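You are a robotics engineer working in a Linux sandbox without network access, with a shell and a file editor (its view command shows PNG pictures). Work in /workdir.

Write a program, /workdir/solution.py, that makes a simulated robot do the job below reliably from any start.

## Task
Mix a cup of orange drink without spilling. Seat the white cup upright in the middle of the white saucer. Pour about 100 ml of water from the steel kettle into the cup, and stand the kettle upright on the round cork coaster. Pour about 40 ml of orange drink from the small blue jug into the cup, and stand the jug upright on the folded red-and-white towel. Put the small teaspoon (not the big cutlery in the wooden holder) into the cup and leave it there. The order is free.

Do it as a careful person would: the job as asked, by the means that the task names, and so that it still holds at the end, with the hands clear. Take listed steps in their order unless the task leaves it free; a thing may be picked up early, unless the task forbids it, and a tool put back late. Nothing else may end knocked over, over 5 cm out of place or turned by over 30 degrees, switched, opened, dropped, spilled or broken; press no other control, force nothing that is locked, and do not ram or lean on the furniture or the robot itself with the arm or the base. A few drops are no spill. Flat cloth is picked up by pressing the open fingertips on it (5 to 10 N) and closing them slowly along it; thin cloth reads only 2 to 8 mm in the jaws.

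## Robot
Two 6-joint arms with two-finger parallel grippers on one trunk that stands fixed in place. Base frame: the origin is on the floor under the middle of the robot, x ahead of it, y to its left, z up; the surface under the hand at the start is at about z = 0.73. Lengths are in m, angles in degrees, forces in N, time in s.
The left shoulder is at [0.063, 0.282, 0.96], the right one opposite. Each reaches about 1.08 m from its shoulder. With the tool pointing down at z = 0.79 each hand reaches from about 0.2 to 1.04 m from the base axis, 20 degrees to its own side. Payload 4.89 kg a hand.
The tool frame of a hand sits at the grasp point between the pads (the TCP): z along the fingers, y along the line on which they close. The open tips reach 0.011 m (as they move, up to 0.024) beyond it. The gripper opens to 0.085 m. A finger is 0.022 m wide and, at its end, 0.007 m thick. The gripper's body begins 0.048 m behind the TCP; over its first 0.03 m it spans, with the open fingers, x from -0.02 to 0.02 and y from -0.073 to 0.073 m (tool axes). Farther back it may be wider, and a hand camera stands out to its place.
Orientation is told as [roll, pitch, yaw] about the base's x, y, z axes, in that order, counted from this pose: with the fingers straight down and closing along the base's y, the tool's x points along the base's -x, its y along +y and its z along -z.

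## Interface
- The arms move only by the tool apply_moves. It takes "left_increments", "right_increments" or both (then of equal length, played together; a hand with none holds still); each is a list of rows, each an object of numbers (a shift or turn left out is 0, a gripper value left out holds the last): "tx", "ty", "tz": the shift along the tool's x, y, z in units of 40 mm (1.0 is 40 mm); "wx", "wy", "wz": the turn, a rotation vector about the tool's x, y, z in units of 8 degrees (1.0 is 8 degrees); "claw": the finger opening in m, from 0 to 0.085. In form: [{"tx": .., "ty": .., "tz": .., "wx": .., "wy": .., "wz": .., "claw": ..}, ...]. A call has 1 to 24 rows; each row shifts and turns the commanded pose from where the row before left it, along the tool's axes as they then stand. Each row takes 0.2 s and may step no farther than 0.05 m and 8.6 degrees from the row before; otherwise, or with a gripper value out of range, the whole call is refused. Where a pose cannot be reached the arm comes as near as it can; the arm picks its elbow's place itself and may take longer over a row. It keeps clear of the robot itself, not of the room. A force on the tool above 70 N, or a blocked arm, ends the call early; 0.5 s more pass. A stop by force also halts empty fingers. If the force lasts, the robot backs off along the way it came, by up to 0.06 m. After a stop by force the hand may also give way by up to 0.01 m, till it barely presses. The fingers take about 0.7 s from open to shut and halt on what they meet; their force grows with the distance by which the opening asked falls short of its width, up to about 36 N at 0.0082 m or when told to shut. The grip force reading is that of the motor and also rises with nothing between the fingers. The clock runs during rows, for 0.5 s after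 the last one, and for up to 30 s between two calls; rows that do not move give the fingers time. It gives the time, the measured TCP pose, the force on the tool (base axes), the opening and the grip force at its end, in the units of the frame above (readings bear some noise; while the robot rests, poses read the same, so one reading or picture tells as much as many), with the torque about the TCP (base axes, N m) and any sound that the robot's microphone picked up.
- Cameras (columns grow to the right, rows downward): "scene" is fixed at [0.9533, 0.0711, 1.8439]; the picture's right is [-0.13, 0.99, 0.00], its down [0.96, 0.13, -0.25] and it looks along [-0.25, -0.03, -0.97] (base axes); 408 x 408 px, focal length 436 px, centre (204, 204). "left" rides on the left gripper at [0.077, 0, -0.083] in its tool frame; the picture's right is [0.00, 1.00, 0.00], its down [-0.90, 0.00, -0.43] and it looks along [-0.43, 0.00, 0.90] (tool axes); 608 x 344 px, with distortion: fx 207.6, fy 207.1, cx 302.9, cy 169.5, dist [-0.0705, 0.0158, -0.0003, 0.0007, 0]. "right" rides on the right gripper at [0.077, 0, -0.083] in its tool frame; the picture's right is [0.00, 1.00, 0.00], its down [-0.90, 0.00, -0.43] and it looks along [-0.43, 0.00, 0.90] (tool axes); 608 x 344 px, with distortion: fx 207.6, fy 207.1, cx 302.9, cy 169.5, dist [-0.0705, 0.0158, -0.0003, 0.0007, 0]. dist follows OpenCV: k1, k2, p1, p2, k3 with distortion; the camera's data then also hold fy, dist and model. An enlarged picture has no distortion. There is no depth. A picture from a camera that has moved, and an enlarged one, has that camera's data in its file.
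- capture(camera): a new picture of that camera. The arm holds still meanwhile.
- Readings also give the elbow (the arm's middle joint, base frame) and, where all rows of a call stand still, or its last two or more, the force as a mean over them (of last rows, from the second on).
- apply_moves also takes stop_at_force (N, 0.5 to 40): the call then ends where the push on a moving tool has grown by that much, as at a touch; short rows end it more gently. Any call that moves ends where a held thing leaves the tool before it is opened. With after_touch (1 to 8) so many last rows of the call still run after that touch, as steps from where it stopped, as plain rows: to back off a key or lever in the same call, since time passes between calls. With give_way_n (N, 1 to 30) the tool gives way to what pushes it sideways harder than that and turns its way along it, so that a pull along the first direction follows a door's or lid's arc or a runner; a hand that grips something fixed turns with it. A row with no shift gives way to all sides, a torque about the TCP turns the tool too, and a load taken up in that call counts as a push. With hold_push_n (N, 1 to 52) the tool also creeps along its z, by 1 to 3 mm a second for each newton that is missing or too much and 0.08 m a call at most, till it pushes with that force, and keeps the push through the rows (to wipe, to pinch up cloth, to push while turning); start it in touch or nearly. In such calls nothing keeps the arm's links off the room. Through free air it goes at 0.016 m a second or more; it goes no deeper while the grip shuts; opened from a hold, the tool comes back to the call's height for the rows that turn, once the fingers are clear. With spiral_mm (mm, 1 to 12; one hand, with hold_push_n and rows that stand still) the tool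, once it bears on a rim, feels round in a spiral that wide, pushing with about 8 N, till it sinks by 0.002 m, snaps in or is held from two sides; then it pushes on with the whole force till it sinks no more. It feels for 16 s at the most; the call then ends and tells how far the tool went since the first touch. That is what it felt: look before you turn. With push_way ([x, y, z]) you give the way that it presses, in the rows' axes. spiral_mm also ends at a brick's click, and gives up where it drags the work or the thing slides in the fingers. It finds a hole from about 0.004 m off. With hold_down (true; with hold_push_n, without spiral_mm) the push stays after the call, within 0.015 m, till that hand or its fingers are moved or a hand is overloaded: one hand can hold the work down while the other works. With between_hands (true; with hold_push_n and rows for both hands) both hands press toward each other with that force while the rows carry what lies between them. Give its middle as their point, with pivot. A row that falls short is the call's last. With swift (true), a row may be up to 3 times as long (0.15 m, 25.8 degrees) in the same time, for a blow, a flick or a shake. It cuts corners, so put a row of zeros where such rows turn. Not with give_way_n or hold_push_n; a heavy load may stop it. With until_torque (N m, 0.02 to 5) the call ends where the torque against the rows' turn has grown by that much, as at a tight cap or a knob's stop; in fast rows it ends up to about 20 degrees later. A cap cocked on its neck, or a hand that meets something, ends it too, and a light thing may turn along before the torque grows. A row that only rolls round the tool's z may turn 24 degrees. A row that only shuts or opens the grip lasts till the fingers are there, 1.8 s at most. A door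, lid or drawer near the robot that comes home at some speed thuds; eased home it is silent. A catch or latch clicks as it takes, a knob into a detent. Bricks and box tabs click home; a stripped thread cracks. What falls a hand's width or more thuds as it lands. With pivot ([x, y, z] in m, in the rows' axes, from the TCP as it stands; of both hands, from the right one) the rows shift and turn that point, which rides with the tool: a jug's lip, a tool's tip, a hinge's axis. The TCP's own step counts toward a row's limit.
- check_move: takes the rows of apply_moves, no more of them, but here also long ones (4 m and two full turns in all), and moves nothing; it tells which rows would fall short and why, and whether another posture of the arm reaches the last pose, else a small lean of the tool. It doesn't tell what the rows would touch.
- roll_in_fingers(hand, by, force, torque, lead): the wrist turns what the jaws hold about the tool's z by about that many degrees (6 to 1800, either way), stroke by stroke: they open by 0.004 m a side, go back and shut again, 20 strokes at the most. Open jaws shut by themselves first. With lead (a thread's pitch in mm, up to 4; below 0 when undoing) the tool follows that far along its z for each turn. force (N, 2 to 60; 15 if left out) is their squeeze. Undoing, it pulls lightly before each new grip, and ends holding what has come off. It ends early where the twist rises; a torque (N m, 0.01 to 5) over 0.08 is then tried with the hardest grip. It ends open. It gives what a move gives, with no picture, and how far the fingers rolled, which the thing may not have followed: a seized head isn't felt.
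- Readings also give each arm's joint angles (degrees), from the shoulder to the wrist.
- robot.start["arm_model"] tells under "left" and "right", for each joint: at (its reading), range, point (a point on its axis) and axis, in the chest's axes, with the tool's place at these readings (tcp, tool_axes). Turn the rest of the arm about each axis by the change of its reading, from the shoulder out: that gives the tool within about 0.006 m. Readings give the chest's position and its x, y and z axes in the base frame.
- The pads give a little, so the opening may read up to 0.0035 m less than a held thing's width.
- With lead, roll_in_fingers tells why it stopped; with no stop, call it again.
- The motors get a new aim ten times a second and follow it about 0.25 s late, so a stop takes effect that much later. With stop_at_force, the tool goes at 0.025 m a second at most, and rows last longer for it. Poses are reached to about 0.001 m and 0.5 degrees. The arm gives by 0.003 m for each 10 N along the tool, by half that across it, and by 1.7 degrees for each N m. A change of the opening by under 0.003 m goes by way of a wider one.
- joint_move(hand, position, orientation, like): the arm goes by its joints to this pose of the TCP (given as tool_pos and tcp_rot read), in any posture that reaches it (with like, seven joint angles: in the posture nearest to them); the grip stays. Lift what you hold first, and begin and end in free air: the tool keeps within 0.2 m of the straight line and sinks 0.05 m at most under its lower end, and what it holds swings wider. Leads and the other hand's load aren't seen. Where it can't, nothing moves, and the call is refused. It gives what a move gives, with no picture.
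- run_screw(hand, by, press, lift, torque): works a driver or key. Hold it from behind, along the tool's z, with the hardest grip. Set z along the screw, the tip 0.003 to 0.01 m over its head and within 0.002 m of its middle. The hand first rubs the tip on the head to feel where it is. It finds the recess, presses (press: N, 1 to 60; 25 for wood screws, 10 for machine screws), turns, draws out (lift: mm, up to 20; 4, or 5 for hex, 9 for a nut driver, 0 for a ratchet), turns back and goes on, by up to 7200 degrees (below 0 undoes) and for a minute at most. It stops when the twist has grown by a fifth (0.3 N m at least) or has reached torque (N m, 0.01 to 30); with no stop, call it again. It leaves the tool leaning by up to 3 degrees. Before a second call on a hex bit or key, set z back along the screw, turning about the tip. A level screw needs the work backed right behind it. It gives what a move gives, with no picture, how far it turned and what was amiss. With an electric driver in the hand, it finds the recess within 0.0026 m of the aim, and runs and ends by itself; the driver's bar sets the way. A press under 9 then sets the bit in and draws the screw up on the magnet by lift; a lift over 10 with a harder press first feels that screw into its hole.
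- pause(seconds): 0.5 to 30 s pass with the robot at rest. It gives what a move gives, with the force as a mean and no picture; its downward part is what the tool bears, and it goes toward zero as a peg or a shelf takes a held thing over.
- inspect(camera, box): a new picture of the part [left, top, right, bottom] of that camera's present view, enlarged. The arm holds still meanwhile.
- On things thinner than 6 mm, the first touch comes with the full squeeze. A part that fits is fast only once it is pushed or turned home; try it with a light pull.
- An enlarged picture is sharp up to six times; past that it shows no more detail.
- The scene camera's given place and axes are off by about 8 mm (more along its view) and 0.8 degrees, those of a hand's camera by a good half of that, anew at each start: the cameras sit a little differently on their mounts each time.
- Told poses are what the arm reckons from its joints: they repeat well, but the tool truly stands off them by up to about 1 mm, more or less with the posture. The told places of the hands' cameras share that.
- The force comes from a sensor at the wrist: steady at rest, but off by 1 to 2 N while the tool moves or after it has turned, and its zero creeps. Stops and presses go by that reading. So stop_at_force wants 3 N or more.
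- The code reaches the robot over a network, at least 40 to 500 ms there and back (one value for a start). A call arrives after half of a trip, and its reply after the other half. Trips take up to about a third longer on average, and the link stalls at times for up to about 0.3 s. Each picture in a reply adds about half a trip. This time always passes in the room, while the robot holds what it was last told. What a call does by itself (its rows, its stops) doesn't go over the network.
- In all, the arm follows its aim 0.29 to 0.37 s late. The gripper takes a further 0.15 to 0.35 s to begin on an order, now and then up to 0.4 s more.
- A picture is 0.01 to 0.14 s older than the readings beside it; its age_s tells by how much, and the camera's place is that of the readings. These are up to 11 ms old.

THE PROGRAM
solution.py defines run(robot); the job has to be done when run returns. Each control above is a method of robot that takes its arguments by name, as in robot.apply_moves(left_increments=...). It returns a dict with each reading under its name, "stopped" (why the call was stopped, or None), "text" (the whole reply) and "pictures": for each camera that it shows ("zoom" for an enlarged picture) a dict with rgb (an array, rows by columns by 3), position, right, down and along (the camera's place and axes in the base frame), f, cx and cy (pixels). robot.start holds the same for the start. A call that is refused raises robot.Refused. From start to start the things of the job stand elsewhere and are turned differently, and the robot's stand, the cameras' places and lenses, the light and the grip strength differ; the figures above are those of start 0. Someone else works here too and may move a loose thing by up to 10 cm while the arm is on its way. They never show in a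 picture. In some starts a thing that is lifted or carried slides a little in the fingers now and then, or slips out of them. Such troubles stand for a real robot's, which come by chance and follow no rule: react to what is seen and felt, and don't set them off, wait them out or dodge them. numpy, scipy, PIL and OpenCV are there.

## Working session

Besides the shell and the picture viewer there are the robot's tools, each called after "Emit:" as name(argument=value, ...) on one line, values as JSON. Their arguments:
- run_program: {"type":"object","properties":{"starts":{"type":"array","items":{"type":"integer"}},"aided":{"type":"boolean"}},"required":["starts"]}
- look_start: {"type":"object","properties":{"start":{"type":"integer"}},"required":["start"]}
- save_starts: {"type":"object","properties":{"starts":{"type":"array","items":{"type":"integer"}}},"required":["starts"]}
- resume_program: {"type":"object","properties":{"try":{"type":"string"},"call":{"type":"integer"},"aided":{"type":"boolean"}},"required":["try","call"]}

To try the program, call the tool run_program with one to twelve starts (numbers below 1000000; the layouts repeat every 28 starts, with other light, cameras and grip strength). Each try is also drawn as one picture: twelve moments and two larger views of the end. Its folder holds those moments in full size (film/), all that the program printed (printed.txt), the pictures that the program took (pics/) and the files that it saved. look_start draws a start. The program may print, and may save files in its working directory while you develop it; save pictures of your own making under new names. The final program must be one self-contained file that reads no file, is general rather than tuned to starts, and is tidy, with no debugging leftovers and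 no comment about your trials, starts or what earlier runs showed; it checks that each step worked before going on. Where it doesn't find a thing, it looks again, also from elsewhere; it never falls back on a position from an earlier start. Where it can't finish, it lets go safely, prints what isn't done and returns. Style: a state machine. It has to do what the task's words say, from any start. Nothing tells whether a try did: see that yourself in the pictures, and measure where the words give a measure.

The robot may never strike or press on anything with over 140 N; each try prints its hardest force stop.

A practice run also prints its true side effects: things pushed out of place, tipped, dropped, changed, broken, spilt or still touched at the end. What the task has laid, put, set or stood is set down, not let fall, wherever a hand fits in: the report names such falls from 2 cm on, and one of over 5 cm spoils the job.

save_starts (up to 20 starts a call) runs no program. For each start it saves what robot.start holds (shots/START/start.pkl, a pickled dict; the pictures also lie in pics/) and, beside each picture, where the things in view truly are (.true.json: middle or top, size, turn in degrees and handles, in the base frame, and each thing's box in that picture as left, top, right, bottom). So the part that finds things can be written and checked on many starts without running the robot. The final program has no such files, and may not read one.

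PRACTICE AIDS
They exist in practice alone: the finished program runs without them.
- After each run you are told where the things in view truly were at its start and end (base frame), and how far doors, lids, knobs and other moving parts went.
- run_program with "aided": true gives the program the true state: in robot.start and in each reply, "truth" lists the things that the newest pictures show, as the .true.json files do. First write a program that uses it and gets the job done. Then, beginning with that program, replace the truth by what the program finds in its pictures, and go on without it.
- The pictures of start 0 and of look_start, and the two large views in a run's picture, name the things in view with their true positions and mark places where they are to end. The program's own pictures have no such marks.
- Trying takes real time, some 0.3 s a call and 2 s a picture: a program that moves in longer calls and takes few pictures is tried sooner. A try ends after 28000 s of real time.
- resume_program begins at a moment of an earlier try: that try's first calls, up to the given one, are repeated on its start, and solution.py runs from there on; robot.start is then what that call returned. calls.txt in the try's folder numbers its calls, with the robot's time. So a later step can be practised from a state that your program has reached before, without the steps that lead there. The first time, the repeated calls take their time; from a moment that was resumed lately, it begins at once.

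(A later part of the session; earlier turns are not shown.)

```bash
cd /workdir; cat src/30_sight*
```

```text
# ---------------------------------------------------------------- sight

CELL = 0.003
FIXED = (0, 0, 0, 0, 0, 0)                  # how far a fit may shift and turn a pose
ON_TABLE = (0.02, 0.02, 0, 0, 0, 15)
NEARBY = (0.004, 0.004, 0, 0, 0, 0)
ON_MOUNT = (0.003, 0.003, 0.007, 0.35, 0.35, 0.35)


def ramp(values, zero, one):
    return np.clip((values - zero) / (one - zero), 0, 1).astype(np.float32)


def closed(image, size):
    return cv2.morphologyEx(image, cv2.MORPH_CLOSE, np.ones((size, size)))


def wood_colour(picture):
    """The colour of the lit table, which fills most of the picture."""
    pixels = picture["rgb"].reshape(-1, 3) + 1.0
    tint = np.log(pixels[:, [0, 2]] / pixels[:, [1]])
    wood = tint[:, 0] - tint[:, 1] >= np.percentile(tint[:, 0] - tint[:, 1], 40)
    for _ in range(3):
        usual = np.median(tint[wood], axis=0)
        wood = np.abs(tint - usual).max(1) < 0.08
    return np.exp([usual[0], 0, usual[1]]) * np.percentile(pixels[wood, 1], 75)


class View:
    """A picture without distortion, its camera, and its colours as against the table's."""

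    def __init__(self, picture, mount_error, wood):
        axes = np.column_stack([picture["right"], picture["down"], picture["along"]])
        self.told = pose_of(picture["position"], Rotation.from_matrix(axes).as_matrix())
        self.camera = self.told @ mount_error
        self.focal, self.centre = picture["f"], np.array([picture["cx"], picture["cy"]]) - 0.5
        self.colour = cv2.GaussianBlur((picture["rgb"] / wood).astype(np.float32), (0, 0), 0.8)
        red, green, blue = np.log(cv2.GaussianBlur(self.colour, (0, 0), 0.8) + 0.01).transpose(2, 0, 1)
        self.redness, self.blueness, self.light = red - green, blue - green, (red + green + blue) / 3
        self.hidden = np.zeros(self.light.shape, np.uint8)

    def hide(self, spheres):
        """Leave out of account what these balls cover."""
        ahead = (spheres[:, :3] - self.camera[:3, 3]) @ self.camera[:3, 2] > spheres[:, 3] + 0.03
        for *centre, radius in spheres[ahead]:
            facing = pointing(centre, centre - self.camera[:3, 3], self.camera[:3, 0])
            self.hide_hull(carried(facing, rings([(radius, 0)], 12)))

    def hide_thing(self, thing):
        if thing.held:
            self.hide(carried_balls(thing.pose, thing.bulk))
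        else:
            for x, radius, top in thing.columns:
                self.hide_hull(carried(thing.pose, rings([(radius, 0), (radius, top)], 16) + X * x))

    def hide_hull(self, points):
        pixels = np.clip(self.project(points), -5000, 5000).astype(np.int32)
        cv2.fillConvexPoly(self.hidden, cv2.convexHull(pixels), 1)

    def project(self, points, camera=None):
        camera = self.camera if camera is None else camera
        local = (points - camera[:3, 3]) @ camera[:3, :3]
        return self.centre + self.focal * local[..., :2] / np.maximum(local[..., 2:], 1e-3)

    def scale(self, point):
        """Pixels to the metre at a point."""
        return self.focal / max(0.05, (point - self.camera[:3, 3]) @ self.camera[:3, 2])

    def sample(self, image, pixels):
        """An image's values at a grid of pixels; NaN where they are hidden or off the picture."""
        image = image.copy()
        image[self.hidden > 0] = np.nan
        return cv2.remap(image, pixels.astype(np.float32), None, cv2.INTER_LINEAR, borderValue=(np.nan,) * 3)

    def likeness(self, material):
        """From 0 to 1 for each pixel: how much it looks like a material."""
        red, blue, light = self.redness, self.blueness, self.light
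        if material == "white":
            return ramp(np.hypot(red + 0.125, blue - 0.355), 0.26, 0.14) * ramp(light, -2.0, -1.6)
        if material == "blue":
            glaze = ramp(blue - red, 0.55, 0.70) * ramp(light, -2.6, -2.2)
            return closed(np.maximum(glaze, ramp(blue, -0.25, -0.45)), 7)
        if material == "cork":
            red, blue = (cv2.GaussianBlur(tint, (0, 0), 1.5) for tint in (red, blue))
            return ramp(np.hypot(red - 0.18, blue + 0.06), 0.15, 0.08)
        if material == "cloth":
            stripes = cv2.dilate(ramp(red, 0.3, 0.6) * ramp(blue, 0.05, 0.15), np.ones((31, 31)))
            return closed(stripes * ramp(blue, 0.08, 0.2), 5)
        if material == "timber":
            return closed(ramp(np.hypot(red - 0.125, blue + 0.3), 0.19, 0.12), 7)
        if material == "black":
            return ramp(light, -1.1, -1.7)
        return ramp(blue - red, 0.1, 0.3)

    def contrast(self, material):
        """An image that drops where the outline of a material is crossed outward."""
        if material in ("white", "blue"):
            return (self.colour[..., 2] - self.colour[..., 1]) * 4
        if material == "steel":
            return (self.blueness - self.redness) * 2
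        if material == "black":
            return -np.log(self.colour.mean(2) + 0.1)
        return self.likeness(material)


def stencil(thing, yaw, eye):
    """Weights for a plan of likeness: the thing's shape as seen from an eye, less a band."""
    shapes = []
    for part in thing.parts:
        rays = carried(turn(Z, yaw), part) - eye
        shapes.append((eye + rays * (thing.level - eye[2]) / rays[:, 2:])[:, :2] / CELL)
    half = math.ceil(np.abs(np.concatenate(shapes)).max()) + 6
    inside = np.zeros((2 * half + 1,) * 2, np.uint8)
    for shape in shapes:
        cv2.fillConvexPoly(inside, cv2.convexHull(((shape + half) * 16).astype(np.int32)), 1, shift=4)
    band = cv2.dilate(inside, cv2.getStructuringElement(cv2.MORPH_ELLIPSE, (11, 11)))
    band -= cv2.dilate(inside, np.ones((3, 3)))
    return (inside / inside.sum() - 1.3 * band / band.sum()).astype(np.float32)


def search(thing, view, low, high):
    """The upright pose between two corners where the thing matches best, and its score."""
    likeness = view.likeness(thing.material)
    eye = Z * (view.camera[2, 3] - TABLE)
    for _ in range(2):
        stencils = [stencil(thing, yaw, eye) for yaw in thing.yaws]
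        margin = max(len(weights) for weights in stencils) // 2
        xs, ys = (a + CELL * np.arange(-margin, (b - a) / CELL + margin + 1) for a, b in zip(low, high))
        plane = np.stack([*np.meshgrid(xs, ys), np.full((len(ys), len(xs)), TABLE + thing.level)], axis=-1)
        plan = np.nan_to_num(view.sample(likeness, view.project(plane)), nan=0.3)
        score, pose = -np.inf, None
        for yaw, weights in zip(thing.yaws, stencils):
            cut = margin - len(weights) // 2
            scores = cv2.matchTemplate(plan[cut:len(ys) - cut, cut:len(xs) - cut], weights, cv2.TM_CCORR)
            _, top, _, (i, j) = cv2.minMaxLoc(scores)
            if top > score:
                score, pose = top, standing((xs[i + margin], ys[j + margin], TABLE), yaw)
        eye = view.camera[:3, 3] - pose[:3, 3]
        low, high = pose[:2, 3] - 0.04, pose[:2, 3] + 0.04
    return score, pose


def outline(view, parts, pose):
    """Points of the parts (in their own frame) on their outline in a view, and its normals."""
    mask = np.zeros(view.light.shape, np.uint8)
    points, normals = [], []
    for part in parts:
        pixels = np.clip(view.project(carried(pose, part)), -5000, 5000).astype(np.float32)
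        hull = cv2.convexHull(pixels, returnPoints=False)[:, 0]
        cv2.fillConvexPoly(mask, (pixels[hull] * 16).astype(np.int32), 1, shift=4)
        ahead = np.roll(hull, -1)
        sides = pixels[ahead] - pixels[hull]
        marks = np.concatenate([[0], np.cumsum(np.linalg.norm(sides, axis=1))])
        at = np.interp(np.arange(0, marks[-1], 0.003 * view.scale(pose[:3, 3])), marks, np.arange(len(marks)))
        side, share = at.astype(int), at[:, None] % 1
        points.append(part[hull[side]] * (1 - share) + part[ahead[side]] * share)
        normals.append(unit(sides[side])[:, ::-1] * [1, -1])
    points, normals = np.concatenate(points), np.concatenate(normals)
    beyond = view.project(carried(pose, points)) + 2.5 * normals
    free = view.sample(mask.astype(np.float32), beyond[None])[0] < 0.5
    return points[free], normals[free]


def edges(view, image, pixels, normals, span):
    """Where the image drops most along each normal, within span pixels, and by how much."""
    steps = np.arange(-math.ceil(span) - 2, math.ceil(span) + 2.1, 0.5)
    profile = view.sample(image, pixels[:, None] + steps[:, None] * normals[:, None])
    drop = np.nan_to_num(profile[:, :-4] - profile[:, 4:])
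    peak = 1 + (drop * (1 - 0.4 * np.abs(steps[2:-2]) / span))[:, 1:-1].argmax(1)
    before, top, after = (drop[np.arange(len(drop)), peak + k] for k in (-1, 0, 1))
    offset = steps[peak + 2] + np.clip(0.25 * (after - before) / np.maximum(2 * top - before - after, 1e-6), -0.5, 0.5)
    return pixels + offset[:, None] * normals, top


def fit(thing, views, pose, freedom=ON_TABLE, mount_freedom=FIXED, pivot=(0, 0, 0),
        spans=(0.010, 0.005, 0.003), parts=None):
    """Lay a thing's outline on the edges in the views.

    Gives its pose, the error of the camera's mount, and the share of the outline that fits.
    """
    sigmas = np.array([*freedom, *mount_freedom], float)
    images = [view.contrast(thing.material) for view in views]

    def state(values):
        steps = np.zeros(12)
        steps[sigmas > 0] = values * sigmas[sigmas > 0]
        return pose @ pose_of(pivot) @ nudge(steps[:6]) @ pose_of(np.negative(pivot)), nudge(steps[6:])

    def misses(values):
        """Distances from the outline to the edges, in millimetres."""
        now, mount = state(values)
        return np.concatenate([
            ((view.project(carried(now, points), view.camera @ mount) - found) * normals).sum(1)
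            * 1000 / view.scale(now[:3, 3]) for view, points, normals, found in matches])

    values = np.zeros((sigmas > 0).sum())
    for span in spans:
        now, mount = state(values)
        matches, count = [], 0
        for view, image in zip(views, images):
            shifted = view.camera @ np.linalg.inv(view.camera @ mount) @ now
            points, normals = outline(view, parts or thing.parts, shifted)
            if len(points):
                pixels = view.project(carried(shifted, points))
                found, drop = edges(view, image, pixels, normals, max(2.0, span * view.scale(now[:3, 3])))
                clear = drop > 0.08
                matches.append((view, points[clear], normals[clear], found[clear]))
                count += len(points)
        if sum(len(match[1]) for match in matches) < 12:
            return pose, np.eye(4), 0.0
        soft = span * 250
        values = least_squares(lambda v: np.concatenate([soft * np.arctan(misses(v) / soft), v]), values).x
    return (*state(values), float((np.abs(misses(values)) < 1.2).sum() / count))


def far_edge(view):
    """The x at which the table ends and the wall begins, or None."""
    xs, ys = np.arange(0.8, 1.5, CELL), np.arange(-0.3, 0.5, 0.01)
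    plane = np.stack([*np.meshgrid(xs, ys), np.full((len(ys), len(xs)), TABLE)], axis=-1)
    wood = view.sample(ramp(view.blueness, 0.25, 0.15), view.project(plane))
    drop = np.nan_to_num(wood[:, :-6] - wood[:, 6:]).mean(0)
    return xs[drop.argmax() + 3] if drop.max() > 0.2 else None


def fit_rim(view, pose, span):
    """The upright cup pose, within span, whose rim lies on the edges; and how well it does."""
    around = heading(np.arange(0, 360, 5.0))
    bands = around * np.array([0.0415, 0.0431, 0.0455, 0.0471])[:, None, None] + 0.0633 * Z
    place = pose[:3, 3]
    for reach, step in ((span, 0.0012), (0.0012, 0.0003)):
        steps = np.arange(-reach, reach + step / 2, step)
        places = place + np.array([(x, y, 0) for x in steps for y in steps])
        light = view.sample(view.light, view.project(places[:, None] + bands.reshape(-1, 3)))
        light = light.reshape(len(places), 2, 2, -1)
        scores = np.nan_to_num(np.minimum(np.abs(light[:, :, 0] - light[:, :, 1]) / 0.1, 1), nan=0.3).mean((1, 2))
        place = places[scores.argmax()]
    return pose_of(place, pose[:3, :3]), float(scores.max())


def in_plain_sight(eye, points):
    """For points inside the cup, and an eye, in its frame: whether the rim lets it see them."""
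    crossing = points + (eye - points) * (0.064 - points[..., 2:]) / (eye[2] - points[..., 2:])
    return np.hypot(crossing[..., 0], crossing[..., 1]) < 0.040


def liquid_volume(view, pose, least):
    """Millilitres in the cup, from the line at which its far wall changes tint; None if there is none.

    The drink is much redder than the wall; thinned with water it is faintly bluer.
    """
    heights = np.arange(Cup.inside[0, 1], 0.059, 0.0002)
    radii = np.interp(heights, Cup.inside[:, 1], Cup.inside[:, 0])
    volumes = np.cumsum(np.pi * radii ** 2) * 0.0002 * 1e6
    eye = carried(np.linalg.inv(pose), view.camera[:3, 3])
    around = heading(bearing(-eye) + np.arange(-70, 71, 2.0))
    shore = around * radii[:, None, None] + Z * heights[:, None, None]
    tint = np.clip(view.redness - view.blueness, -0.9, 0.5)
    steps = np.mean([view.sample(tint, view.project(carried(pose, shore - offset * around)))
                     - view.sample(tint, view.project(carried(pose, shore + offset * around)))
                     for offset in (0.0005, 0.0011, 0.0017, 0.0023)], axis=0)
    seen = in_plain_sight(eye, shore - 0.002 * around) & np.isfinite(steps) & (volumes[:, None] >= least)
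    steps = np.array([np.median(row[ok]) if ok.sum() >= 15 else 0.0 for row, ok in zip(steps, seen)])
    if steps.max() < 0.15:
        steps = -steps * (volumes > 20)
    if steps.max() < 0.02:
        return None
    crest = np.maximum(steps - 0.8 * steps.max(), 0) * (np.abs(heights - heights[steps.argmax()]) < 0.002)
    return float(crest @ volumes / crest.sum())


def handle_shows(before, after, pose):
    """Whether a handle leans over the cup's rim in the second of two like views, and not in the first."""
    slope = np.linspace(0, 0.026, 14)[:, None, None]
    points = carried(pose, heading(np.arange(0, 360, 1.5)) * (0.048 + slope) + Z * (0.068 + slope))
    change = np.abs(np.subtract(*(view.sample(np.log(view.colour + 0.05), view.project(points))
                                  for view in (before, after)))).max(-1)
    streaks = np.median(np.nan_to_num(change), axis=0)
    return (streaks - np.maximum(np.roll(streaks, 10), np.roll(streaks, -10))).max() > 0.2
```

```bash
cd /workdir; cat src/40_arm* src/50_room*
```

```text
# ---------------------------------------------------------------- arms

CAMERA_MOUNT = pointing((0.077, 0, -0.083), (-0.4322, 0, 0.9018), Y)
FAST, CAREFUL, SLOW, CREEP = (0.040, 7.5), (0.025, 5.0), (0.008, 2.0), (0.002, 1.0)    # metres and degrees a row
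NO_LOAD = np.zeros((0, 4))


class Arm:
    """One arm: its kinematics, its bulk as a set of balls, and its moves."""

    ELBOW, FOREARM_END, FINGERS, LOAD = 6, 17, 31, 39      # where these are in the list of balls

    def __init__(self, link, side):
        self.link, self.side = link, side
        self.inward = 1.0 if side == "right" else -1.0
        model = link.robot.start["arm_model"][side]
        points, axes = np.array(model["point"]), np.array(model["axis"])
        self.base = points[0] + link.reading["chest position"]
        self.upper = np.linalg.norm(np.cross(points[3] - points[1], axes[1]))
        self.fore = np.linalg.norm(np.cross(points[4] - points[3], axes[1]))
        self.offset = abs((points[5] - points[0]) @ axes[1])
        self.wrist = abs((points[6] - points[5]) @ axes[5])
        self.length = np.linalg.norm(np.cross(model["tcp"] - points[5], axes[5]))
        self.limits = np.delete(model["range"], 2, axis=0) + [3.0, -3.0]
        self.limits[2, 0] = 14.0
        self.hold = None
        self.home = pose_of((0.42, -0.52 * self.inward, 1.16), TOOL_DOWN)
        self.flipped_home = pointing((0.66, -0.50 * self.inward, 1.20), X, Z)
        self.bulk_at_home = self.bulk(self.solve(self.home[None]), OPEN, NO_LOAD)[0]

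    def read(self, name):
        return np.array(self.link.reading[f"{self.side}_{name}"])

    @property
    def pose(self):
        axes = Rotation.from_euler("xyz", self.read("tcp_rot"), degrees=True).as_matrix()
        return pose_of(self.read("tool_pos"), axes @ TOOL_DOWN)

    @property
    def angles(self):
        return np.delete(self.read("joint angles"), 2)

    @property
    def flipped(self):
        return self.angles[4] < 0

    @property
    def opening(self):
        return float(self.read("grip_width"))

    def frames(self, angles):
        """For rows of joint angles: the inward axis, elbow, wrist, wrist axis and tool pose."""
        swing, lift, elbow, pitch, fold, roll = np.radians(angles).T[..., None]
        ahead = heading(np.degrees(self.inward * swing[:, 0]))
        inward = self.inward * np.cross(Z, ahead)
        middle = self.base + self.upper * (np.sin(lift) * ahead + np.cos(lift) * Z)
        wrist = middle + self.fore * (np.sin(lift + elbow) * ahead + np.cos(lift + elbow) * Z)
        droop = lift + elbow - pitch
        axis = np.cos(droop) * ahead - np.sin(droop) * Z
        z = np.cos(fold) * inward - np.sin(fold) * (np.cos(droop) * Z + np.sin(droop) * ahead)
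        x = -np.cos(roll) * axis - self.inward * np.sin(roll) * np.cross(z, axis)
        tool = np.tile(np.eye(4), (len(angles), 1, 1))
        tool[:, :3, :3] = np.stack([x, np.cross(z, x), z], axis=-1)
        tool[:, :3, 3] = wrist + self.offset * inward + self.wrist * axis + self.length * z
        return inward, middle, wrist, axis, tool

    def solve(self, poses, flipped=False):
        """Joint angles along a path of poses, or None if the arm cannot follow it."""
        x, z = poses[:, :3, 0], poses[:, :3, 2]
        reach = poses[:, :3, 3] - self.length * z - self.base
        with np.errstate(invalid="ignore", divide="ignore"):
            swing = (np.arctan2(reach[:, 1], reach[:, 0])
                     - self.inward * np.arcsin(self.offset / np.hypot(*reach[:, :2].T)))
            ahead = heading(np.degrees(swing))
            left = np.cross(Z, ahead)
            fold = np.arccos(self.inward * (z * left).sum(1)) * (-1 if flipped else 1)
            axis = np.cross(z, left) / np.sin(fold)[:, None]
            droop = np.arctan2(-axis[:, 2], (axis * ahead).sum(1))
            wrist = reach - self.wrist * axis
            out, up = (wrist * ahead).sum(1), wrist[:, 2]
            elbow = np.arccos((out ** 2 + up ** 2 - self.upper ** 2 - self.fore ** 2)
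                              / (2 * self.upper * self.fore))
        lift = np.arctan2(out, up) - np.arctan2(self.fore * np.sin(elbow),
                                                self.upper + self.fore * np.cos(elbow))
        roll = np.arctan2(-(np.cross(axis, x) * z).sum(1), -(axis * x).sum(1))
        angles = np.degrees(np.column_stack([self.inward * swing, lift, elbow,
                                             lift + elbow - droop, fold, self.inward * roll]))
        centre = self.limits[3].mean()
        angles[:, 3] = wrap(angles[:, 3] - centre) + centre
        within = (angles > self.limits[:, 0]) & (angles < self.limits[:, 1])
        if not within.all() or np.abs(np.sin(fold)).min() < 0.25:
            return None
        return angles if np.abs(np.diff(angles, axis=0)).max(initial=0) < 90 else None

    def bulk(self, angles, opening, load):
        """For rows of joint angles: balls (x, y, z, radius) that cover arm, hand and load."""
        inward, middle, wrist, axis, tool = self.frames(angles)
        knee = wrist + self.offset * inward
        z = tool[:, :3, 2]
        links = [(self.base + 0.138 * inward, middle + 0.138 * inward, 0.062, 6),
                 (middle + 0.15 * inward, middle, 0.066, 3),
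                 (middle, wrist, 0.048, 8),
                 (wrist - 0.02 * inward, knee, 0.048, 4),
                 (knee - 0.02 * axis, knee + self.wrist * axis, 0.048, 3),
                 (tool[:, :3, 3] - (self.length + 0.02) * z, tool[:, :3, 3] - 0.15 * z, 0.048, 4)]
        arm = np.concatenate([
            np.concatenate([np.linspace(a, b, count, axis=1),
                            np.full((len(angles), count, 1), radius)], axis=2)
            for a, b, radius, count in links], axis=1)
        jaw = opening / 2
        finger = np.array([(0, jaw + 0.005, 0.003, 0.012), (0, jaw + 0.008, -0.018, 0.014),
                           (0, jaw / 2 + 0.033, -0.042, 0.018), (0, 0.05, -0.068, 0.022)])
        palm = [(0, 0, -0.115, 0.042), (0, 0, -0.095, 0.036), (0.082, 0, -0.094, 0.030)]
        local = np.concatenate([palm, finger, finger * [1, -1, 1, 1], load])
        hand = np.tile(local, (len(angles), 1, 1))
        hand[..., :3] = np.einsum("nij,mj->nmi", tool[:, :3, :3], local[:, :3]) + tool[:, None, :3, 3]
        return np.concatenate([arm, hand], axis=1)

    def bulk_now(self):
        return self.bulk(self.angles[None], self.opening, self.hold.load if self.hold else NO_LOAD)[0]

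    def send(self, rows, **options):
        """Run rows; the answer is why they stopped, or None."""
        stopped = self.link.call("apply_moves", **{f"{self.side}_increments": rows}, **options)["stopped"]
        if self.hold:
            thing = self.hold.thing
            thing.pose = self.pose @ np.linalg.inv(self.hold.grasp.pose)
            if self.opening < thing.widths[0]:
                self.forget()
                raise Trouble(f"the {thing.name} slipped out of the {self.side} hand")
        return stopped

    def keep(self, hold, sag=0.0):
        """Take a hold's thing, where it now is, as fast in the hand."""
        pose = np.linalg.inv(hold.thing.pose) @ self.pose @ turn(Z, sag)
        self.hold, hold.thing.held = hold._replace(grasp=hold.grasp._replace(pose=pose)), True

    def forget(self):
        if self.hold:
            self.hold.thing.held, self.hold = False, None

    def rows_through(self, poses):
        rows, before = [], self.pose
        for pose in poses:
            step = np.linalg.inv(before) @ pose
            spin = Rotation.from_matrix(step[:3, :3]).as_rotvec(degrees=True)
            rows.append(dict(zip(("tx", "ty", "tz", "wx", "wy", "wz"),
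                                 [*(step[:3, 3] / 0.04).tolist(), *(spin / 8).tolist()])))
            before = pose
        return rows

    def follow(self, path, pace=FAST, touch=None):
        """Follow a path with soft starts and stops. With touch (N), True if it ended at one."""
        path = np.concatenate([self.pose[None], path[1:]])
        distance, angle = apart(path[:-1], path[1:])
        marks = np.concatenate([[0], np.cumsum(np.maximum(distance / pace[0], angle / pace[1]) + 1e-9)])
        calls = math.ceil(marks[-1] / 21)
        share = marks[-1] / calls
        speeds = np.ones(1)
        while speeds.sum() < share or len(speeds) < min(4, 3 * share):
            count = len(speeds) + 1
            speeds = np.minimum(1, np.minimum(np.arange(1, count + 1), np.arange(count, 0, -1)) / 3)
        for call in range(calls):
            at = np.interp(share * (call + np.cumsum(speeds) / speeds.sum()), marks, np.arange(len(path)))
            legs = np.minimum(at.astype(int), len(path) - 2)
            poses = [between(path[leg], path[leg + 1], part - leg)[0] for leg, part in zip(legs, at)]
            stopped = self.send(self.rows_through(poses), **({"stop_at_force": touch} if touch else {}))
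            if stopped and touch and "as much as was asked" in stopped:
                return True
            distance, angle = apart(self.pose, poses[-1])
            if stopped or distance > 0.009 or angle > 4.0:
                raise Trouble(f"the {self.side} arm did not get through: {stopped or 'it fell short'}")
        return False

    def move(self, pose, pace=FAST, touch=None):
        return self.follow(line(self.pose, pose), pace, touch)

    def grip(self, opening):
        self.send([{"claw": float(np.clip(opening, 0, OPEN))}])

    def switch_wrist(self):
        """Go from one home pose to the other, which turns the wrist over."""
        pose = self.home if self.flipped else self.flipped_home
        like = np.insert(self.solve(pose[None], not self.flipped)[0], 2, 0.0)
        angles = Rotation.from_matrix(pose[:3, :3] @ TOOL_DOWN).as_euler("xyz", degrees=True)
        self.link.call("joint_move", hand=self.side, position=pose[:3, 3].tolist(),
                       orientation=angles.tolist(), like=like.tolist())
        if np.abs(self.angles - np.delete(like, 2)).max() > 10:
            raise Trouble(f"the {self.side} wrist did not turn over")


class Hold(NamedTuple):
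    """An arm's grasp on a thing."""
    arm: Arm
    thing: Thing
    grasp: Grasp

    @property
    def load(self):
        return carried_balls(np.linalg.inv(self.grasp.pose), self.thing.bulk)

    def angles(self, poses):
        """Joint angles that take the thing through these poses, or None."""
        return self.arm.solve(poses @ self.grasp.pose, self.grasp.flipped)

    def swept(self, poses):
        """Balls that cover the arm and the thing at these poses."""
        return self.arm.bulk(self.angles(poses), self.thing.widths[1], self.load).reshape(-1, 4)


class Link:
    """The robot, with its newest readings."""

    def __init__(self, robot):
        self.robot = robot
        self.reading = dict(robot.start)

    @property
    def time(self):
        return self.reading["time_s"]

    def call(self, control, **arguments):
        try:
            reply = getattr(self.robot, control)(**arguments)
        except self.robot.Refused as refusal:
            raise Trouble(f"{control} was refused: {refusal}") from refusal
        self.reading.update(reply)
        return reply


# ---------------------------------------------------------------- free ways

@contextmanager
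def supposed(thing, pose):
    """For a while, take a thing to stand at a pose (or, with None, nowhere)."""
    before = thing.pose, thing.held
    thing.pose, thing.held = pose, False
    try:
        yield
    finally:
        thing.pose, thing.held = before


class Room:
    """What is known of the table, and which ways over it are free."""

    def __init__(self, arms, things):
        self.arms, self.things = arms, things
        self.flat_things = [thing for thing in things if thing.columns[0][2] < 0.02]
        self.floor = TABLE + 0.22       # above everything, until the things are found
        self.wall = 1.0

    def partner(self, arm):
        return self.arms[1 - self.arms.index(arm)]

    def nearer_first(self, place):
        return sorted(self.arms, key=lambda arm: np.linalg.norm(arm.base - place))

    def standing_things(self):
        return [thing for thing in self.things if thing.pose is not None and not thing.held]

    def gaps(self, spheres, spare=()):
        """From each ball to the nearest of the wall and the standing things that are not spared."""
        gap = self.wall - spheres[..., 0]
        for thing in self.standing_things():
            for x, radius, top in () if thing in spare else thing.columns:
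                offset = spheres[..., :3] - carried(thing.pose, X * x)
                out, up = np.hypot(offset[..., 0], offset[..., 1]) - radius, offset[..., 2] - top
                gap = np.minimum(gap, np.where((out > 0) & (up > 0), np.hypot(out, up), np.maximum(out, up)))
        return gap - spheres[..., 3]

    def slack(self, arm, angles, opening, load=NO_LOAD, spare=(), other=None):
        """The room to spare at each row of joint angles. Fingers and load may touch what is spared."""
        spheres = arm.bulk(angles, opening, load)
        other = self.partner(arm).bulk_now() if other is None else other
        limbs = spheres[:, Arm.ELBOW:Arm.LOAD]
        folded = [ball_gaps(row[Arm.FINGERS - 3:], row[:Arm.FOREARM_END]).min() for row in spheres]
        return np.min([self.gaps(spheres[:, :Arm.FINGERS]).min(1) - 0.008,
                       self.gaps(spheres[:, Arm.FINGERS:], spare).min(1) - 0.008,
                       (limbs[..., 2] - limbs[..., 3]).min(1) - self.floor - 0.005,
                       ball_gaps(spheres, other).min(1) - 0.04,
                       np.array(folded) - 0.01], axis=0)

    def admits(self, hold, pose):
        """Whether the open hand can come to its grasp, or leave it, with the thing at a pose."""
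        arm, thing, grasp = hold
        angles = arm.solve(line(*grasp.approach(pose), pose @ grasp.pose), grasp.flipped)
        with supposed(thing, pose):
            return angles is not None and self.slack(
                arm, angles, grasp.opening, spare=(thing,), other=self.partner(arm).bulk_at_home).min() >= 0

    def bears(self, hold, poses, spare=()):
        """Whether a hold can take its thing through these poses, no more cramped than at the ends."""
        angles = hold.angles(poses)
        if angles is None:
            return False
        with supposed(hold.thing, None):
            slack = self.slack(hold.arm, angles, hold.thing.widths[1], hold.load, (*spare, *self.flat_things),
                               self.partner(hold.arm).bulk_at_home)
        return slack[-1] > -0.006 and slack.min() > min(0.0, slack[0], slack[-1]) - 0.002

    def carry_way(self, hold, start, goal, spare=()):
        """Poses that bring a thing from start to goal as low as may be, or None."""
        if not self.bears(hold, goal[None], spare):
            return None
        short = wrap(yaw_of(goal) - yaw_of(start))
        aside = unit(np.cross(goal[:3, 3] - start[:3, 3] + 1e-9, Z))
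        leans = [np.linalg.inv(standing(pose[:3, 3], yaw_of(pose))) @ pose for pose in (start, goal)]
        for height, swerve, spin in itertools.product(
                (hold.thing.lift, 0.1, 0.14), (0, 0.09, -0.09), (short, short - math.copysign(360, short))):
            a, b = (np.append(pose[:2, 3], max(pose[2, 3], TABLE + height)) for pose in (start, goal))
            shares = np.linspace(0, 1, 2 + int(max(flat_distance(start, goal) / 0.015, abs(spin) / 4)))
            across = [standing(a + share * (b - a) + swerve * math.sin(math.pi * share) * aside,
                               yaw_of(start) + share * spin) for share in shares] @ between(*leans, shares)
            poses = np.concatenate([line(start, across[0]), across, line(across[-1], goal)])
            if self.bears(hold, poses, spare):
                return poses
        return None

    def travel(self, arm, goal):
        """Bring an empty hand to a pose by a free way, over what lies between."""
        end, up, home, down = (arm.solve(pose[None], arm.flipped) for pose in (
            goal, raised(arm.pose, 0.16), arm.flipped_home if arm.flipped else arm.home, raised(goal, 0.16)))
        if end is None:
            raise Trouble(f"the {arm.side} arm cannot reach that far")
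        shares = np.linspace(0, 1, 30)[:, None]
        arch = np.sin(np.pi * shares) ** 0.7 * [0, -1, 0, -1, 0, 0]
        for stops, height in itertools.product(((), (up,), (down,), (up, down), (up, home, down)), (0, 7, 14, 24)):
            corners = [arm.angles, *(stop for stop in stops if stop is not None), end]
            angles = np.concatenate([a + shares * (b - a) + height * arch for a, b in zip(corners, corners[1:])])
            slack = self.slack(arm, angles, arm.opening)
            within = (angles >= arm.limits[:, 0] - 2) & (angles <= arm.limits[:, 1] + 2)
            if within.all() and slack.min() >= min(0.015, slack[0], slack[-1]) - 0.002:
                arm.follow(arm.frames(angles)[4])
                return
        raise Trouble(f"no free way for the {arm.side} arm")

    def go_home(self, arm):
        """Bring an empty hand out of the way, with its wrist the usual way up."""
        if arm.flipped:
            self.go_home(self.partner(arm))
            self.travel(arm, arm.flipped_home)
            arm.switch_wrist()
        elif apart(arm.pose, arm.home)[0] > 0.01:
            self.travel(arm, arm.home)

    def in_sight(self, eye, points, blinds, spare):
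        """For each point: whether neither these balls nor a thing stands between it and an eye."""
        rays = np.pad(np.linspace(points, eye, 30)[1:], ((0, 0), (0, 0), (0, 1)))
        return np.minimum(self.gaps(rays, spare), ball_gaps(rays, blinds)).min(0) > 0
```

```bash
cd /workdir; cat src/60_eyes* src/70_plans*
```

```text
# ---------------------------------------------------------------- looking

SURVEY = [("left", (0.55, 0.2, TABLE), 8), ("left", (0.92, 0.2, TABLE + 0.1), 32),
          ("right", (0.55, -0.17, TABLE), 8), ("right", (0.92, -0.15, TABLE + 0.1), 32)]
WIDER_SURVEY = [("left", (0.5, 0.42, TABLE), 5), ("left", (0.8, 0.42, TABLE), 20), ("left", (0.72, 0.05, TABLE), 5),
                ("right", (0.48, -0.05, TABLE), 0), ("right", (0.75, -0.35, TABLE), 15)]
TABLE_CORNERS = np.array([(0.33, -0.48), (1.12, 0.58)])


def viewpoint(target, distance, steep, azimuth, roll=0, above=18):
    """The tool pose whose camera sees a target above the fingers; steep is off the vertical."""
    sight = heading(azimuth) * math.sin(math.radians(steep)) - Z * math.cos(math.radians(steep))
    camera = pointing(target - distance * sight, sight, heading(azimuth + 90)) @ turn(Z, roll) @ turn(X, -above)
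    return camera @ np.linalg.inv(CAMERA_MOUNT)


class Eyes:
    """Finds things with the cameras on the hands."""

    def __init__(self, link, room):
        self.link, self.room = link, room
        self.arms = {arm.side: arm for arm in room.arms}
        self.wood = {}
        self.mount_errors = {side: np.eye(4) for side in self.arms}

    def snap(self, arm, target, half):
        """An enlarged view of what lies within half of a target."""
        lens = self.link.robot.start["pictures"][arm.side]
        local = carried(np.linalg.inv(arm.pose @ CAMERA_MOUNT), target)
        corners = carried(pointing(local, local, X), rings([(half, 0)], 8))
        rays = np.clip(corners[:, :2] / np.maximum(corners[:, 2:], 0.01), -1.8, 1.8)
        bend = np.polyval([lens["dist"][1], lens["dist"][0], 1], (rays ** 2).sum(1, keepdims=True))
        pixels = np.clip(lens["f"] * rays * bend + (lens["cx"], lens["cy"]), 0, lens["rgb"].shape[1::-1])
        box = [*pixels.min(0).astype(int).tolist(), *pixels.max(0).astype(int).tolist()]
        picture = self.link.call("inspect", camera=arm.side, box=box)["pictures"]["zoom"]
        if arm.side not in self.wood:
            self.wood[arm.side] = wood_colour(picture)
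        view = View(picture, self.mount_errors[arm.side], self.wood[arm.side])
        view.hide(arm.bulk_now()[Arm.FINGERS:Arm.LOAD])
        view.hide(self.room.partner(arm).bulk_now()[:Arm.LOAD])
        return view

    def look(self, arm, target, half, distance, steep, swing=0, roll=0, above=18):
        """Go and look at a target, as nearly as the arm's reach and the room allow."""
        azimuth = bearing(target - arm.base) + swing
        for more, back, share in itertools.product((0, 8, 16, 24, 32, 40), (0, 0.06), (1, -1, 0.5, -0.5)):
            pose = viewpoint(target, distance + back, steep + more, azimuth, roll * share, above)
            angles = arm.solve(pose[None])
            if angles is not None and self.room.slack(arm, angles, arm.opening)[0] > 0.015:
                self.room.travel(arm, pose)
                return self.snap(arm, target, half)
        raise Trouble(f"the {arm.side} arm finds no place to look from")

    def match(self, thing, view, low, high):
        """The thing's best pose in a view between two corners, and how sure it is (0: not at all)."""
        hidden = view.hidden.copy()
        for other in self.room.things:
            if other.pose is not None and other.level > thing.level:
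                view.hide_thing(other)
        score, pose = search(thing, view, np.maximum(low, TABLE_CORNERS[0]), np.minimum(high, TABLE_CORNERS[1]))
        support = thing.support if thing.support and thing.support.pose is not None else None
        if support and flat_distance(pose, support.pose) < 0.7 * support.columns[0][1]:
            pose = raised(pose, support.seat)
        pose, _, share = fit(thing, [view], pose)
        sure = score * share if score > 0.4 and share > 0.42 else 0.0
        if not sure and support and isinstance(thing, Cup) and thing.pose is not None:
            pose, share = fit_rim(view, standing(thing.goal, yaw_of(thing.pose)), 0.035)
            sure = share if share > 0.62 else 0.0
        view.hidden = hidden
        return pose, sure

    def survey(self, things):
        """Look over the table for these things, and farther round if need be. Gives those not found."""
        views = []
        for stations in (SURVEY, WIDER_SURVEY):
            for side, target, steep in stations:
                self.room.go_home(self.room.partner(self.arms[side]))
                views.append(self.look(self.arms[side], np.array(target), 0.25, 0.55, steep, above=14))
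            self.room.wall = min(filter(None, map(far_edge, views)), default=self.room.wall)
            missing = []
            for thing in sorted(things, key=lambda thing: -thing.level):
                pose, sure = max((self.match(thing, view, *TABLE_CORNERS) for view in views), key=lambda m: m[1])
                if sure:
                    thing.pose = pose
                else:
                    missing.append(thing)
            if not missing:
                break
        return missing

    def calibrate(self, arm, saucer):
        """Learn how a camera sits on its mount from several views of the saucer."""
        self.room.go_home(self.room.partner(arm))
        self.mount_errors[arm.side] = np.eye(4)
        views = [self.look(arm, saucer.place + saucer.level * Z, 0.1, *how) for how in (
            (0.30, 10, 0, 0, 26), (0.50, 20, 0, 80, 18), (0.32, 35, 35 * arm.inward, 0, 4), (0.36, 20, 0, -50, 8))]
        pose, error, share = fit(saucer, views, saucer.pose, ON_TABLE, ON_MOUNT, spans=(0.016, 0.008, 0.004, 0.002))
        if share < 0.8:
            raise Trouble(f"the {arm.side} camera's views of the saucer disagree")
        saucer.pose, self.mount_errors[arm.side] = pose, error

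    def spot(self, thing, view):
        """Update a thing's pose from a view, if it is anywhere near where it was."""
        pose, sure = self.match(thing, view, thing.place[:2] - 0.13, thing.place[:2] + 0.13)
        if sure:
            thing.pose = pose
        return sure > 0

    def locate(self, thing):
        """Look closely at a thing, from elsewhere if it is not seen. Gives the view that shows it."""
        for steep, swing in ((0, 0), (0, 0), (25, 40), (25, -40)):
            arm, before = self.room.nearer_first(thing.place)[0], thing.pose
            self.room.go_home(self.room.partner(arm))
            view = self.look(arm, thing.place + Z * thing.level * 0.7, 0.12 + 0.4 * thing.level,
                             0.33 + 0.4 * thing.level, steep, swing)
            if self.spot(thing, view) and flat_distance(before, thing.pose) < 0.04:
                return view
        raise Trouble(f"the {thing.name} is not where it was")

    def frame(self, arm, thing):
        """A view of a thing from where the arm is."""
        points = carried(thing.pose, np.concatenate(thing.parts))
        low, high = points.min(0), points.max(0)
        return self.snap(arm, (low + high) / 2, 0.6 * (high - low).max() + 0.015)

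    def glance(self, thing, arm):
        """Update a thing's pose just before the hand goes to it; tell whether it is still there."""
        view = self.frame(arm, thing)
        if isinstance(thing, Cup):
            pose, share = fit_rim(view, thing.pose, 0.008)
        else:
            pose, _, share = fit(thing, [view], thing.pose, NEARBY, parts=thing.near_parts)
        there = share > (0.33 if isinstance(thing, Kettle) else 0.45) and flat_distance(pose, thing.pose) < 0.009
        if there:
            thing.pose = pose
        return there

    def track(self, arm):
        """Update how a vessel sits in an arm's hand from the other hand's view; tell whether it is seen."""
        _, thing, grasp = arm.hold
        view, pivot = self.frame(self.room.partner(arm), thing), grasp.pose[:3, 3]
        best, best_pose = 0.56, None
        for slip in (0, -5, 5, -10, 10, -15, 15):
            pose, _, share = fit(thing, [view], thing.pose @ turn_about(pivot, Y, slip), thing.play,
                                 pivot=pivot, spans=(0.016, 0.008, 0.004))
            if share > best:
                best, best_pose = share + 0.04, pose
            if best > 0.68:
                break
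        if best_pose is not None:
            thing.pose = best_pose
            arm.keep(arm.hold)
        return best_pose is not None

    def find_rim(self, cup, arm):
        """Update the cup's pose from where the arm is, exactly enough to gauge the level in it."""
        pose, share = fit_rim(self.snap(arm, cup.place + 0.045 * Z, 0.062), cup.pose, 0.01)
        if share < 0.55:
            raise Trouble("the cup is not where it was")
        cup.pose = pose

    def gauge(self, cup, arm, known):
        """Millilitres in the cup, which had the known amount; None if its level is lost from sight."""
        view = self.snap(arm, cup.place + 0.045 * Z, 0.062)
        if fit_rim(view, cup.pose, 0.0012)[1] < 0.45:
            raise Trouble("the cup has moved")
        volume = liquid_volume(view, cup.pose, known - 20)
        return known if volume is None and known < 8 else volume


# ---------------------------------------------------------------- plans

SPINS = sorted(range(-165, 181, 15), key=abs)


def on_the_spot(pose, spin):
    return np.array([pose @ turn(Z, angle) for angle in np.linspace(0, spin, 2 + int(abs(spin) / 4))])


class Pour(NamedTuple):
    """The direction of a pour, the vessel's way to its start, and the other hand's post."""
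    azimuth: float
    way: np.ndarray
    post: np.ndarray


class Planner:
    """Works out, without moving, how each step can be done. Its options come best first."""

    def __init__(self, room, cup):
        self.room, self.cup = room, cup

    def holds(self, thing, grasps):
        for arm, grasp in itertools.product(self.room.nearer_first(thing.place), grasps):
            if self.room.admits(Hold(arm, thing, grasp), thing.pose):
                yield Hold(arm, thing, grasp)

    def ways_onto(self, hold, start):
        """Ways from start to hover over the thing's support, from where it can be set down."""
        thing = hold.thing
        for spin in SPINS:
            goal = standing(thing.goal, yaw_of(start) + spin)
            over = raised(goal, thing.hover)
            if self.room.admits(hold, goal) and self.room.bears(hold, line(over, goal), (thing.support,)):
                way = self.room.carry_way(hold, start, over, (thing.support,))
                if way is not None:
                    yield way

    def post(self, hold, poses, target, merit):
        """The merit and the pose of the best place for the other hand to watch from, clear of a carry."""
        arm, busy, options = self.room.partner(hold.arm), hold.swept(poses[::2]), []
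        for azimuth, steep, distance in itertools.product(range(0, 360, 15), (32, 40, 48), (0.36, 0.44, 0.52)):
            pose = viewpoint(target, distance, steep, azimuth)
            angles = arm.solve(pose[None])
            if angles is not None and self.room.slack(arm, angles, OPEN, other=busy)[0] > 0.015:
                options.append((merit((pose @ CAMERA_MOUNT)[:3, 3]), pose))
        return max(options, key=lambda option: option[0], default=(0, None))

    def landing_post(self, hold, way):
        """A post with a view of the support under the hovering thing."""
        thing, support = hold.thing, hold.thing.support
        edge = carried(support.pose, rings([(min(0.075, support.columns[0][1]), support.level)], 24))
        blinds = hold.swept(way[-1:])
        poses = np.concatenate([way, line(way[-1], raised(way[-1], -thing.hover))])
        return self.post(hold, poses, thing.goal + Z * thing.level / 3, lambda eye: (
            self.room.in_sight(eye, edge, blinds, (support, thing)).mean() - 0.4 + 0.5 * (eye[2] - TABLE - 0.3)))

    def over_cup(self, vessel, axes):
        """The pose of a vessel that is turned so: its lip as low and near over the cup as is safe."""
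        tilt, pouring = tilt_of(axes), vessel.pouring
        behind = np.interp(tilt, (0, 0.85 * pouring.dry), (0.085, 0.018))
        floor = TABLE + np.interp(tilt, (pouring.first, pouring.dry), (vessel.lift - 0.02, 0.01))
        pose = pose_of(self.cup.place + behind * heading(yaw_of(axes)), axes[:3, :3]) @ pose_of(-vessel.lip)
        spheres = carried_balls(pose, vessel.bulk)
        lifts = np.arange(0.085, 0.3, 0.002)
        lifted = spheres + lifts[:, None, None] * [0, 0, 1, 0]
        others = [thing for thing in self.room.things if thing not in (self.cup, self.cup.support)]
        clear = np.minimum(self.room.gaps(lifted, others), lifted[..., 2] - lifted[..., 3] - floor).min(1)
        return raised(pose, lifts[np.argmax(clear > 0.015)])

    def tilted(self, vessel, azimuth, start, end):
        """A vessel's poses over the cup from one tilt to another."""
        return np.array([self.over_cup(vessel, turn(Z, azimuth + 180) @ turn(Y, -tilt))
                         for tilt in np.linspace(start, end, 2 + int(abs(end - start) / 3))])

    def pours(self, hold, start):
        vessel, options = hold.thing, []
        for azimuth in range(-180, 180, 12):
            tilts = self.tilted(vessel, azimuth, vessel.pouring.first, vessel.pouring.reach)
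            if self.room.bears(hold, tilts[::-1]) and self.room.bears(hold, tilts):
                way = self.room.carry_way(hold, start, tilts[0])
                if way is not None:
                    worth, post = self.pour_post(hold, azimuth, way, tilts)
                    options.append((worth - len(way) / 400, Pour(azimuth, way, post)))
        return [pour for worth, pour in sorted(options, key=lambda option: -option[0]) if worth > 0]

    def pour_post(self, hold, azimuth, way, tilts):
        """A post with a view of the far shore in the cup, and of the vessel's side."""
        vessel, cup = hold.thing, self.cup
        blinds = hold.swept(tilts[len(tilts) * 3 // 4][None])

        def merit(eye):
            offset = eye - cup.place
            shore = cup.place + 0.02 * Z - 0.035 * heading(bearing(offset) + np.arange(-50, 51, 10))
            seen = self.room.in_sight(eye, shore, blinds, (cup, cup.support, vessel)).mean()
            aside = abs(abs(wrap(bearing(offset) - azimuth)) - vessel.pouring.watch_angle)
            return 2 * seen - 0.8 - aside / 90 - abs(unit(offset)[2] - 0.77) - abs(offset[2] - 0.25 - 0.7 * vessel.level)

        return self.post(hold, np.concatenate([way, tilts]), cup.place + 0.05 * Z, merit)

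    def pouring_holds(self, vessel):
        """Holds with which the vessel can be poured; first those that can also put it in its place."""
        lesser = []
        for hold in self.holds(vessel, vessel.grasps()):
            for pour in self.pours(hold, vessel.pose)[:1]:
                if next(self.ways_onto(hold, pour.way[-1]), None) is None:
                    lesser.append(hold)
                else:
                    yield hold
        yield from lesser

    def placing_holds(self, thing):
        return (hold for hold in self.holds(thing, thing.grasps())
                if next(self.ways_onto(hold, thing.pose), None) is not None)

    def useful_spins(self, vessel, holds):
        """Turns of a vessel on the spot, the least first, that bring it well within reach of a hold."""
        for spin in sorted(range(-300, 301, 15), key=abs)[1:]:
            poses = on_the_spot(vessel.pose, spin)
            swept = np.array([carried_balls(pose, vessel.bulk) for pose in poses])
            gaps = self.room.gaps(swept, (vessel, *self.room.flat_things)).min(1)
            if gaps.min() > min(0.006, gaps[0] - 0.004):
                with supposed(vessel, poses[-1]):
                    hold = next(holds(vessel), None)
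                if hold and all(self.room.admits(hold, poses[-1] @ turn(Z, error)) for error in (-8, 8)):
                    yield spin

    def turns(self, vessel, spin):
        """Pinches, and the share of a turn that each can make; the longest first."""
        pinches = list(self.holds(vessel, vessel.pinches()))
        for share, hold in itertools.product((1, 0.75, 0.55, 0.4, 0.25), pinches):
            poses = on_the_spot(vessel.pose, spin * share)
            if self.room.bears(hold, poses) and self.room.admits(hold, poses[-1]):
                yield hold, spin * share

    def spoon_ways(self, hold, start):
        """Ways that bring the spoon over the cup, bowl down, and the pose in which it rests there."""
        cup = self.cup
        for spin in SPINS:
            tip = standing(cup.place, yaw_of(start) + spin) @ pose_of((0.018, 0, 0.009))
            rest = tip @ turn(Y, 46) @ pose_of(-hold.thing.tip)
            over = raised(rest, 0.08)
            if self.room.admits(hold, rest) and self.room.bears(hold, line(over, rest), (cup, cup.support)):
                way = self.room.carry_way(hold, start, over)
                if way is not None:
                    yield way, rest

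    def spoon_holds(self, spoon):
        return (hold for hold in self.holds(spoon, spoon.grasps()) if any(self.spoon_ways(hold, spoon.pose)))
```

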